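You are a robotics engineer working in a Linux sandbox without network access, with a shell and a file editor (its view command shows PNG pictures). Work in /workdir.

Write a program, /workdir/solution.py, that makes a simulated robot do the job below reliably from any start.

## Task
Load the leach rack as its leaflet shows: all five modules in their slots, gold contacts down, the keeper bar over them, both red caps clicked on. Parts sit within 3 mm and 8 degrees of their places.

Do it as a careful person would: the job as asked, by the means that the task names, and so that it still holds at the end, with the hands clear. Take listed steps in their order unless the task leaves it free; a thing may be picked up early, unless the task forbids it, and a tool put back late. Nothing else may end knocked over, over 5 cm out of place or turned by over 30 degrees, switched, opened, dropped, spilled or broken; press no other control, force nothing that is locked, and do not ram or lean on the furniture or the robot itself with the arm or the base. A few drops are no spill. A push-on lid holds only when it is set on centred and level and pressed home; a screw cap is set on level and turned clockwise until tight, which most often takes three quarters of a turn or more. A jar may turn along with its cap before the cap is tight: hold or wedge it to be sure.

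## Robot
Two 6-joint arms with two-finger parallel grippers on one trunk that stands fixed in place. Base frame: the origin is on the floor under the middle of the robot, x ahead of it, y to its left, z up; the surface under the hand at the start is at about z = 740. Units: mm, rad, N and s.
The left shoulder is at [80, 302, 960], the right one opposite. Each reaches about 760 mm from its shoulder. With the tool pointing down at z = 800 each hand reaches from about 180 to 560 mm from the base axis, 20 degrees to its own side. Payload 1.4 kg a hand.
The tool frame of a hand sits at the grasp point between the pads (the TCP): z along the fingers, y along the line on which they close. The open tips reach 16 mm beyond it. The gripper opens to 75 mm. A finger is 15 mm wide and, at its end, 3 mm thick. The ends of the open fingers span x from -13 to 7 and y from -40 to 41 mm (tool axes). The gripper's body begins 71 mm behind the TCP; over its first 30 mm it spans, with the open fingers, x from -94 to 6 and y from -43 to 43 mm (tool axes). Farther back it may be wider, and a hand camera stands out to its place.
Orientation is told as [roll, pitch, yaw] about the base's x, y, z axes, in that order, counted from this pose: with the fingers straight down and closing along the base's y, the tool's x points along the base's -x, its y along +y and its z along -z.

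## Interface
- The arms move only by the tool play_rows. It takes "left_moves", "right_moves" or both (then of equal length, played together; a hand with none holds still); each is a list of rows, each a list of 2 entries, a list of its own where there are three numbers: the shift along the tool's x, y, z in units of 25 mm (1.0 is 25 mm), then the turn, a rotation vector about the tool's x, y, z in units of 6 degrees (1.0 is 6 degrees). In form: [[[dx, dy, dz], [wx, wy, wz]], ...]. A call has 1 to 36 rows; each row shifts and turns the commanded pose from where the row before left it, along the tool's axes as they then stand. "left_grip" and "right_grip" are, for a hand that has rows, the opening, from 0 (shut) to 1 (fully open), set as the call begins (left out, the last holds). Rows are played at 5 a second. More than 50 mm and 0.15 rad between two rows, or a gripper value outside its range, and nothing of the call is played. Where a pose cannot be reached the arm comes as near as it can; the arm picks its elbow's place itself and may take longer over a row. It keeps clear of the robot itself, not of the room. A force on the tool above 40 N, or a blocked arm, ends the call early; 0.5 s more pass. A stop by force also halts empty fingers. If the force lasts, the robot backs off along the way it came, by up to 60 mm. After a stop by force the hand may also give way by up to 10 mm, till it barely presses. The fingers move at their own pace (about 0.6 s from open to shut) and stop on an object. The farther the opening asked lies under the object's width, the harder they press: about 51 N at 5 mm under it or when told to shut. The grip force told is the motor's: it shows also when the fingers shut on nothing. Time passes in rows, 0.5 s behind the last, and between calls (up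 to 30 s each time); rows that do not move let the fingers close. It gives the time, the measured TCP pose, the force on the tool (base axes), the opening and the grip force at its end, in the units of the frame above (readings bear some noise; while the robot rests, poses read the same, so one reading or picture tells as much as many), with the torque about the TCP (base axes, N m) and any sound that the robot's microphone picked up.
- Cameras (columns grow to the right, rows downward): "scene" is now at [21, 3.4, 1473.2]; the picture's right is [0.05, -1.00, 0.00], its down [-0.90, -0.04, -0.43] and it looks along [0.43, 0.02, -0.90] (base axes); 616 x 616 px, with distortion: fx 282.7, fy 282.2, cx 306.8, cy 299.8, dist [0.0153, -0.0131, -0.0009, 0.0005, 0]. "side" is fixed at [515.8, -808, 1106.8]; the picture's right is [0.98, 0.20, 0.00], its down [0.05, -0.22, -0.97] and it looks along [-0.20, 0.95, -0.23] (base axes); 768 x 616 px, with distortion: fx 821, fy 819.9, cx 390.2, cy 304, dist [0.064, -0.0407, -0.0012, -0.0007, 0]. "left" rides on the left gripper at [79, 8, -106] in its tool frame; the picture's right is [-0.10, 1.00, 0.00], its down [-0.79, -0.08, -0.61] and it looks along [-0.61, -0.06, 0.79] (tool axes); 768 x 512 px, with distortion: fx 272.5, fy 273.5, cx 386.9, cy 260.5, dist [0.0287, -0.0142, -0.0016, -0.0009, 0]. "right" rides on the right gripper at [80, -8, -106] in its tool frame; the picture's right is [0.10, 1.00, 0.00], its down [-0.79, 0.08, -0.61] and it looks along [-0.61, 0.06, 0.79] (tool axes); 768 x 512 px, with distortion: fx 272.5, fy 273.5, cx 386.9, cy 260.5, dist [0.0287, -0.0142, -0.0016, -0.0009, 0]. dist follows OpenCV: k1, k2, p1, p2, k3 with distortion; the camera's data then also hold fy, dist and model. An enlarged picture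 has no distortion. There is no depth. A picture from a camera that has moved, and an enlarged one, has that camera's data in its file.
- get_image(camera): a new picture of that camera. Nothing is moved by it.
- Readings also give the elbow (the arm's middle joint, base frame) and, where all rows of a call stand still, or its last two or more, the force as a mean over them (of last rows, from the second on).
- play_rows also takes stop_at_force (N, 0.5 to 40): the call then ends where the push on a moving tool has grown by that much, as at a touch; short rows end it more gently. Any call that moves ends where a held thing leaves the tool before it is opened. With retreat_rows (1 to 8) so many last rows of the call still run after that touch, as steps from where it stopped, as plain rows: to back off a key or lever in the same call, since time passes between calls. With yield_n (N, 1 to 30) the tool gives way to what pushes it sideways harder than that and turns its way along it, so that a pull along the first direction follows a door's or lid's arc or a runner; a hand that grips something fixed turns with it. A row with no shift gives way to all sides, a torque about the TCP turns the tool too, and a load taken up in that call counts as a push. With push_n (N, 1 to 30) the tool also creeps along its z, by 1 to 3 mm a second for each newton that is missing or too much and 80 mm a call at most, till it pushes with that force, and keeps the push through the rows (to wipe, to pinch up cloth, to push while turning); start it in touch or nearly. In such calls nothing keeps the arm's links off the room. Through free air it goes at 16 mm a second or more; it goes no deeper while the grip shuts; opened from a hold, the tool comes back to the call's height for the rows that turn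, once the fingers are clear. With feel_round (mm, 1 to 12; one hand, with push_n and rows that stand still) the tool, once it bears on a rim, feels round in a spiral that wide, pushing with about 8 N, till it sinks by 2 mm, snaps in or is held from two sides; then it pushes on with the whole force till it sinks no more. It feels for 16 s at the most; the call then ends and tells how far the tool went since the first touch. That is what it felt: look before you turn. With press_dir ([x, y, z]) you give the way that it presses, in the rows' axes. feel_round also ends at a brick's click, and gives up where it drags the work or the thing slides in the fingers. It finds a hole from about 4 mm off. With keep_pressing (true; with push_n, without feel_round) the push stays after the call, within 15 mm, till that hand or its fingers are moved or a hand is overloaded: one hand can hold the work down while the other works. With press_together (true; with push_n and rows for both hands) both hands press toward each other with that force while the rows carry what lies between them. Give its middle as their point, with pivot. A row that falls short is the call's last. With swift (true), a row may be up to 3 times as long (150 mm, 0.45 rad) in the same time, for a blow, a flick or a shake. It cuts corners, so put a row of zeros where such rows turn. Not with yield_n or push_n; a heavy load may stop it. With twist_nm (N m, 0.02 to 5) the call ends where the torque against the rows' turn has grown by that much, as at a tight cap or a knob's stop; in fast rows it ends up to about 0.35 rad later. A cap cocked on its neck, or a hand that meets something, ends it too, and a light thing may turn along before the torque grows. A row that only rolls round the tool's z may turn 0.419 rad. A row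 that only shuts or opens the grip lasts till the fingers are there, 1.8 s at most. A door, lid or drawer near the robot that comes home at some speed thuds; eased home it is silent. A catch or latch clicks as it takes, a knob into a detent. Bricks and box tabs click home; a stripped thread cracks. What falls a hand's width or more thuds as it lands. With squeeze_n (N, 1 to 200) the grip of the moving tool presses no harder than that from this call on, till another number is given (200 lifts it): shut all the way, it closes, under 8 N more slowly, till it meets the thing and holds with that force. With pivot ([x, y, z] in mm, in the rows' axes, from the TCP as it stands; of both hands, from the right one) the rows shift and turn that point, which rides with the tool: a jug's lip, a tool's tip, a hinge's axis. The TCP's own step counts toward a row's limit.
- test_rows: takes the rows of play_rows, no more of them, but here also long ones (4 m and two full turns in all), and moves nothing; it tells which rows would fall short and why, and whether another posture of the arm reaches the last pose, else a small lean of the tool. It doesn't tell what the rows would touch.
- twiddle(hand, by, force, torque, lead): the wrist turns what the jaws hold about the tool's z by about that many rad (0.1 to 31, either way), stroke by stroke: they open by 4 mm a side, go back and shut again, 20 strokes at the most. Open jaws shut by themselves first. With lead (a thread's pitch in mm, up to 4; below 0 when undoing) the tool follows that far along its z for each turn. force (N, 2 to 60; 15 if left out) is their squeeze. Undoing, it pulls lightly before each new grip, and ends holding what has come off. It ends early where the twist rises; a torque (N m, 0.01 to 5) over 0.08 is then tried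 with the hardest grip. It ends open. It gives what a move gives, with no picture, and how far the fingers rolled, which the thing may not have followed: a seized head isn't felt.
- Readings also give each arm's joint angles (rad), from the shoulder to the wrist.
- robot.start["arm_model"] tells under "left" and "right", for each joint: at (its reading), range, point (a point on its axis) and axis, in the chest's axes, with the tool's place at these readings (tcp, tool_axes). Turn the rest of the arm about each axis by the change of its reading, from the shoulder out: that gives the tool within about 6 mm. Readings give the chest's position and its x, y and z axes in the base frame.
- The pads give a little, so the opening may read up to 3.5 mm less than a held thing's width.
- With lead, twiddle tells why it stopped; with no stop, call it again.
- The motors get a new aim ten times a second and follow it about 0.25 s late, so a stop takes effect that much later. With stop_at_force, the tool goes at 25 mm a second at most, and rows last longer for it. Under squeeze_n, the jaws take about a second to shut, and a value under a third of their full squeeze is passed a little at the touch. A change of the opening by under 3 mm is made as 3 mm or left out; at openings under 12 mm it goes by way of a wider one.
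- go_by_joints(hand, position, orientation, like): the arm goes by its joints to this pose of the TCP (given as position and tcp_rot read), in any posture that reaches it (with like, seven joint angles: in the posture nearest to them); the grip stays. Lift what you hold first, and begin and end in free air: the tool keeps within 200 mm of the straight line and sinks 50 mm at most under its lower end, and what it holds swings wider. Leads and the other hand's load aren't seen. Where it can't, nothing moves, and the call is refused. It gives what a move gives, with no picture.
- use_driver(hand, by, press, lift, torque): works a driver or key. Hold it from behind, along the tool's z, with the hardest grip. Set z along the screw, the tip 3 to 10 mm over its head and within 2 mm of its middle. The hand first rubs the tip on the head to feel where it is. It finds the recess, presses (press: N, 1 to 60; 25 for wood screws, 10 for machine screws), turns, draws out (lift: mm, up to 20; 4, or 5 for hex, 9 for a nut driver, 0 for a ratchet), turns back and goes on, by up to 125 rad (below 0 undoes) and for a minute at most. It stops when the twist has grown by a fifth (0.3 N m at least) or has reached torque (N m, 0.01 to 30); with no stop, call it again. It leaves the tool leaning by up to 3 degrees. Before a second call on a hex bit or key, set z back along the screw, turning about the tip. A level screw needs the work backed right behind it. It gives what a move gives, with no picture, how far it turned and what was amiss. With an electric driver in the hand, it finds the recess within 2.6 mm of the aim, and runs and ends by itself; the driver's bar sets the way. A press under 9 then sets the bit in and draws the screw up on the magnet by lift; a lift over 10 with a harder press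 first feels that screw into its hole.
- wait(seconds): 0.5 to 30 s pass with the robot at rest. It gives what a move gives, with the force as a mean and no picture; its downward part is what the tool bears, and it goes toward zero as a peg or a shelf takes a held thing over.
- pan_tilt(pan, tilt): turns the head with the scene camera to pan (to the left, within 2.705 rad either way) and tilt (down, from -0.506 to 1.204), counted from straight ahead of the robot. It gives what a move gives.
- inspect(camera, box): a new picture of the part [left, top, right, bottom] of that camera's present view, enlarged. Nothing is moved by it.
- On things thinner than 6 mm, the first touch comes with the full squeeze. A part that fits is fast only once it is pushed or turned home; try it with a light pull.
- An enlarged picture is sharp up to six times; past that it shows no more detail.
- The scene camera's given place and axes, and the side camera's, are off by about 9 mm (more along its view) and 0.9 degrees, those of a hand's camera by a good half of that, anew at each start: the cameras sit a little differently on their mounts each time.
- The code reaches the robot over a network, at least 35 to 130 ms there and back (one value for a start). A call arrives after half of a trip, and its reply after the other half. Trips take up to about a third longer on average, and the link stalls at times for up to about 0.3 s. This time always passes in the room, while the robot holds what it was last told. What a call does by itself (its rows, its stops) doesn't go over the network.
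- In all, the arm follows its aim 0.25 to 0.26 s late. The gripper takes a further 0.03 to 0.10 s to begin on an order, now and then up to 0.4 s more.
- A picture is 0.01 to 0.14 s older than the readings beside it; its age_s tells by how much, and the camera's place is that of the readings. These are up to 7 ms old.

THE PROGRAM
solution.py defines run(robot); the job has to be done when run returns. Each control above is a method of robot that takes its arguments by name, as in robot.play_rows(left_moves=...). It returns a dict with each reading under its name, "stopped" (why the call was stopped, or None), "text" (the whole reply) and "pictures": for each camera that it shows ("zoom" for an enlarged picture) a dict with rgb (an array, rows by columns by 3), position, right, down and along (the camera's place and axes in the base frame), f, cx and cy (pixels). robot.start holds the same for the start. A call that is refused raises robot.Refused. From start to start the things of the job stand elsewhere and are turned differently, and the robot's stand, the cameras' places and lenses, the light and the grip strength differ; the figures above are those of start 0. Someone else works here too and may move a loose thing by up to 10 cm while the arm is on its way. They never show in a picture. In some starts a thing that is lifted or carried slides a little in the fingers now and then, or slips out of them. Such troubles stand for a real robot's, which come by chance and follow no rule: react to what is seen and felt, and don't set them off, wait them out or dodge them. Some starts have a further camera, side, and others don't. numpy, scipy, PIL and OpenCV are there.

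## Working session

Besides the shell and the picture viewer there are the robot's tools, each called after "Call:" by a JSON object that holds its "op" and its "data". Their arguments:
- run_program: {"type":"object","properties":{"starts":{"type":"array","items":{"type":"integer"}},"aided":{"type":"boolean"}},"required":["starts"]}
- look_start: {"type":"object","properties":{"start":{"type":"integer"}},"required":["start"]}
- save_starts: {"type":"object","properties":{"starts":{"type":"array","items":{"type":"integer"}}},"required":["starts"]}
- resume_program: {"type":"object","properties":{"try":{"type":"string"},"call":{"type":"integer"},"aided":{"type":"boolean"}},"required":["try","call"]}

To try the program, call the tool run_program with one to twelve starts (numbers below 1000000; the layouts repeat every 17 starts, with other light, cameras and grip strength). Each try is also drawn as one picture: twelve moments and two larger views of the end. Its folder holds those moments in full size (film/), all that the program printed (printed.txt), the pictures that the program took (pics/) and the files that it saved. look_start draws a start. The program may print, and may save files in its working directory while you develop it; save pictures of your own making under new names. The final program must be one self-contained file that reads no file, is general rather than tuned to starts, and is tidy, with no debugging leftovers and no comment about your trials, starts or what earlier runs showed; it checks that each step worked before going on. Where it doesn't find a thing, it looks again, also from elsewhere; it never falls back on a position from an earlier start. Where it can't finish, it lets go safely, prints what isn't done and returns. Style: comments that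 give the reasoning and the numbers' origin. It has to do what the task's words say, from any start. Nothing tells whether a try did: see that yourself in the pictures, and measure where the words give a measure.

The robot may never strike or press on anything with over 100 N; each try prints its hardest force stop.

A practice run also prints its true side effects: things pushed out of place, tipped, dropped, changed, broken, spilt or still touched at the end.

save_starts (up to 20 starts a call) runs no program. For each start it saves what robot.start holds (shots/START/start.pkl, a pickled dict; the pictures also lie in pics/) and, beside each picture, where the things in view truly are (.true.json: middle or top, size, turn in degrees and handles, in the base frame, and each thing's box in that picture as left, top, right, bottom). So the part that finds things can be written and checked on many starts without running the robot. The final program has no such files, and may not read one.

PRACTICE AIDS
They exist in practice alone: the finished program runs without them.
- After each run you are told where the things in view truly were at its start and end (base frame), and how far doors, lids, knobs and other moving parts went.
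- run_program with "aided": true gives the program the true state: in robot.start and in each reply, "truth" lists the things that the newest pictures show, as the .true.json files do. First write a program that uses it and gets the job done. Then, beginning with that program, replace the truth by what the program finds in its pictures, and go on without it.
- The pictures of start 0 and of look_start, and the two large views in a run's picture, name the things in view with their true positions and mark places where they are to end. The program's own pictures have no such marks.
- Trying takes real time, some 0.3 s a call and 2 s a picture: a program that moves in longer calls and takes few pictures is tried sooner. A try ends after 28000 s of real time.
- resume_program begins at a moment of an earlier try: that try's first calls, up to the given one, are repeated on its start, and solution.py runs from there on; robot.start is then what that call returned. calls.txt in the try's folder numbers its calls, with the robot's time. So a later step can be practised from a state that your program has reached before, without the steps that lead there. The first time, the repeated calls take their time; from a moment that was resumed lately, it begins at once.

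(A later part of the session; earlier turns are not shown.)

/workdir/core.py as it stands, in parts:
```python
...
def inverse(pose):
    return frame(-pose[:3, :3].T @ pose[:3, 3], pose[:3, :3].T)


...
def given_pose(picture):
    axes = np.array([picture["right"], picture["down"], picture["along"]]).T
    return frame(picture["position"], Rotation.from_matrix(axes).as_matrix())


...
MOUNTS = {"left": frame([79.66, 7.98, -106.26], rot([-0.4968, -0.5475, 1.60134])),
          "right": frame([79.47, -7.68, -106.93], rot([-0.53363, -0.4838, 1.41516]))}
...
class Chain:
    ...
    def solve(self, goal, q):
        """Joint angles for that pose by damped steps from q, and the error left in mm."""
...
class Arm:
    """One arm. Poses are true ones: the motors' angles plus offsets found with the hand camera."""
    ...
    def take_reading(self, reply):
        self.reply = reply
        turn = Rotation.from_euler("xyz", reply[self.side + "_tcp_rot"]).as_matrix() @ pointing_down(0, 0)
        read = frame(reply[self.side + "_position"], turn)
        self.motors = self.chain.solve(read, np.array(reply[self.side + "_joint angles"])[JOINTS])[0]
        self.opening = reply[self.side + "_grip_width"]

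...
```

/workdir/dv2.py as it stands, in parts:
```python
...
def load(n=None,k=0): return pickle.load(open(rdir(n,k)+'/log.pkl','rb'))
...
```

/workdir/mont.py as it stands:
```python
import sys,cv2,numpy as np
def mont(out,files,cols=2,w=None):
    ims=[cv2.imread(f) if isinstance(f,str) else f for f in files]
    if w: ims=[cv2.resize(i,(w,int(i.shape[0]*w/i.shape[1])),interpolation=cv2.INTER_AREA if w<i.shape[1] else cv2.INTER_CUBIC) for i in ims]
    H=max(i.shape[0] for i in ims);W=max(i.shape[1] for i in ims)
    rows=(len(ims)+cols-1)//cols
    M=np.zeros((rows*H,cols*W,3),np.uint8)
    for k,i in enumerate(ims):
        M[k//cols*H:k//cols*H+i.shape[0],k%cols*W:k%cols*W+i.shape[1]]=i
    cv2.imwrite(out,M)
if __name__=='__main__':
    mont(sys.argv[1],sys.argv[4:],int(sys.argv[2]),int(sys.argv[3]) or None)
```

View /workdir/v/a.png

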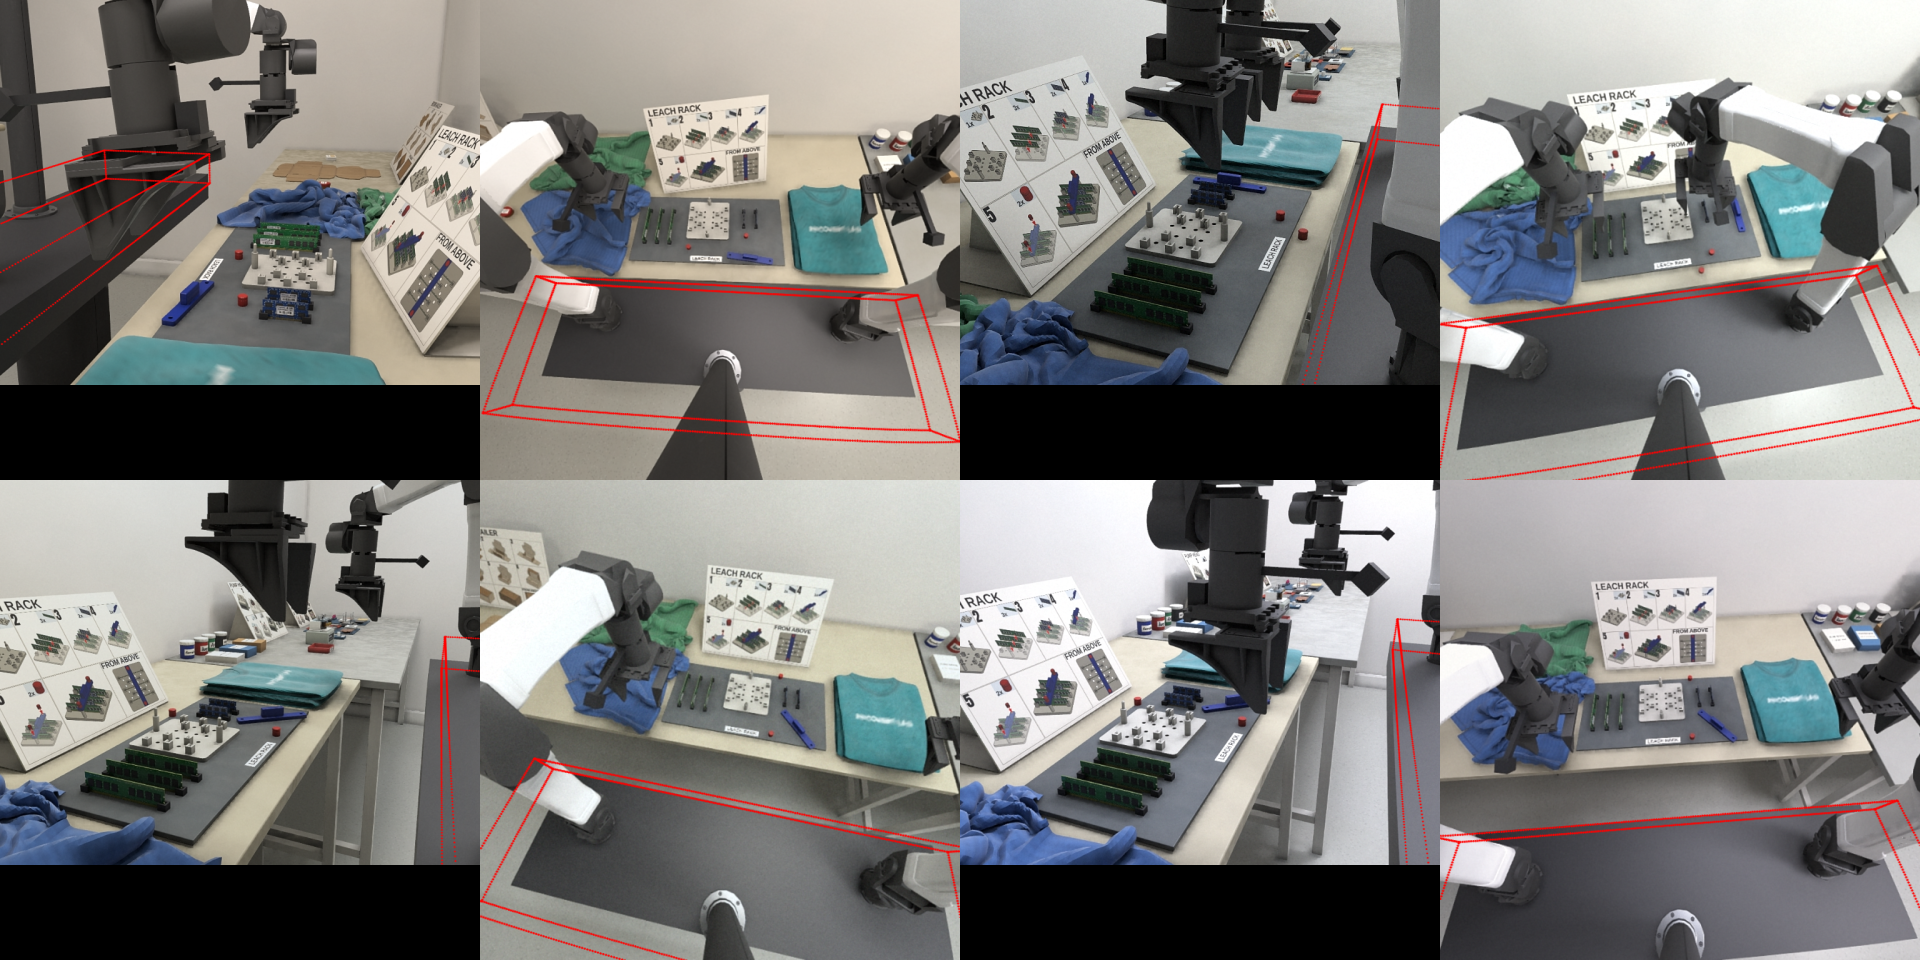

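```bash
cd /workdir && cat > t4.py <<'EOF'
from dv2 import *
D=load(10)
class R: start=D['start']
a=Arm(R,'left');prev=None
for i,(n,kw,r) in enumerate(D['calls']):
    if n=='play_rows' and 'left_moves' in kw: a.take_reading(r);q=a.motors;t=r['time_s']
    elif kw.get('camera')=='left':
        p=list(r['pictures'].values())[0];q=a.chain.solve(given_pose(p)@inverse(MOUNTS['left']),a.motors)[0];t=r.get('time_s')
    else: continue
    if i>28: print(i+1,n,len(kw.get('left_moves',[])),t,((q-prev)*1e3).round(1) if np.abs(q-prev).max()<.05 else '-')
    prev=q
print(D['calls'][30][2].keys())
EOF
python t4.py
```

```text
30 play_rows 12 63.2 -
31 get_image 0 None [-0.6  1.9 -2.9  1.1 -1.5 -1.4]
32 play_rows 5 64.9 -
33 get_image 0 None [-1.5  2.  -4.5  2.8 -2.8 -1.8]
34 play_rows 5 66.5 -
35 get_image 0 None [-1.8 -0.5 -0.6 -0.1 -2.4 -1.7]
36 play_rows 1 67.6 [-2.6  6.7  1.5 -0.9 -5.2  3.7]
37 get_image 0 None [-1.3  1.2 -2.5  1.4 -2.7 -2.8]
38 play_rows 31 74.5 -
39 get_image 0 None [-1.9 -1.5  0.7  1.1 -1.5 -2.6]
40 play_rows 7 76.6 [ 1.6  2.3  0.4 -2.3 -1.5  4.9]
41 get_image 0 None [-1.8  0.4 -2.1  2.  -1.2 -2.2]
42 play_rows 7 78.7 [ 1.8  1.6 -2.1  1.3 -0.6 -1. ]
43 get_image 0 None [-0.9 -2.1  1.7 -1.5 -1.9 -1.6]
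44 inspect 0 None [-0.2  0.   0.1  0.1  0.1 -0.1]
46 play_rows 1 79.8 [  1.1   5.5   5.3 -11.2   1.9   1.2]
47 play_rows 1 80.5 [ 0.1  1.7  1.6 -4.4 -1.6  0.4]
48 play_rows 1 81.3 [-0.  -0.1  3.5 -5.9  0.4  1.5]
49 get_image 0 None [-1.   0.4 -1.7  1.9 -0.7 -2.7]
50 play_rows 1 82.5 [  0.8  37.1  12.6 -41.4   0.8   0.4]
51 play_rows 3 83.6 -
52 get_image 0 None [-1.6 -0.6 -0.1  0.9 -2.  -2.4]
53 play_rows 26 89.6 -
54 get_image 0 None [-0.5  2.4 -2.7  1.3 -1.8 -1.5]
55 play_rows 5 91.3 -
56 get_image 0 None [-1.1  1.6 -2.6  3.1 -3.4 -2.8]
57 play_rows 5 93.0 -
58 get_image 0 None [-1.1  2.5 -4.6  2.9 -2.  -2.1]
59 play_rows 1 94.3 [-1.   1.9  2.3  0.   1.2  2.2]
60 get_image 0 None [-1.5  1.6 -1.9  0.2 -2.6 -2.1]
61 play_rows 29 100.8 -
62 get_image 0 None [-1.4 -0.7 -1.   1.5 -2.3 -2.7]
63 play_rows 7 102.8 [-2.2 -3.5  8.7 -5.7 -7.8  4. ]
64 get_image 0 None [ 0.1 -0.6 -0.4  0.7 -0.3  0.2]
65 play_rows 7 104.9 [ 0.1  6.  -6.5  1.9  5.6 -1. ]
66 get_image 0 None [-1.1 -0.4 -1.6  2.9 -0.9 -2.6]
67 inspect 0 None [ 0.1 -0.1  0.3  0.1  0.1  0.2]
69 play_rows 1 106.0 [  0.9   6.4   6.7 -13.    0.2   1.1]
70 play_rows 1 106.7 [ 0.5  0.5  0.4 -1.1  0.1  0.5]
71 play_rows 1 107.5 [ 0.5 -0.1  2.4 -3.6  0.7  1.8]
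72 get_image 0 None [-1.   1.4 -3.2  2.7 -1.9 -2.7]
73 play_rows 1 108.6 [  0.7  32.5  23.3 -43.3  -1.2  -2.8]
74 play_rows 3 109.8 -
75 get_image 0 None [-0.8 -0.5 -1.1  1.  -1.4 -2. ]
76 play_rows 21 114.6 -
dict_keys(['stopped', 'text', 'taken', 'truth', 'pictures'])
```

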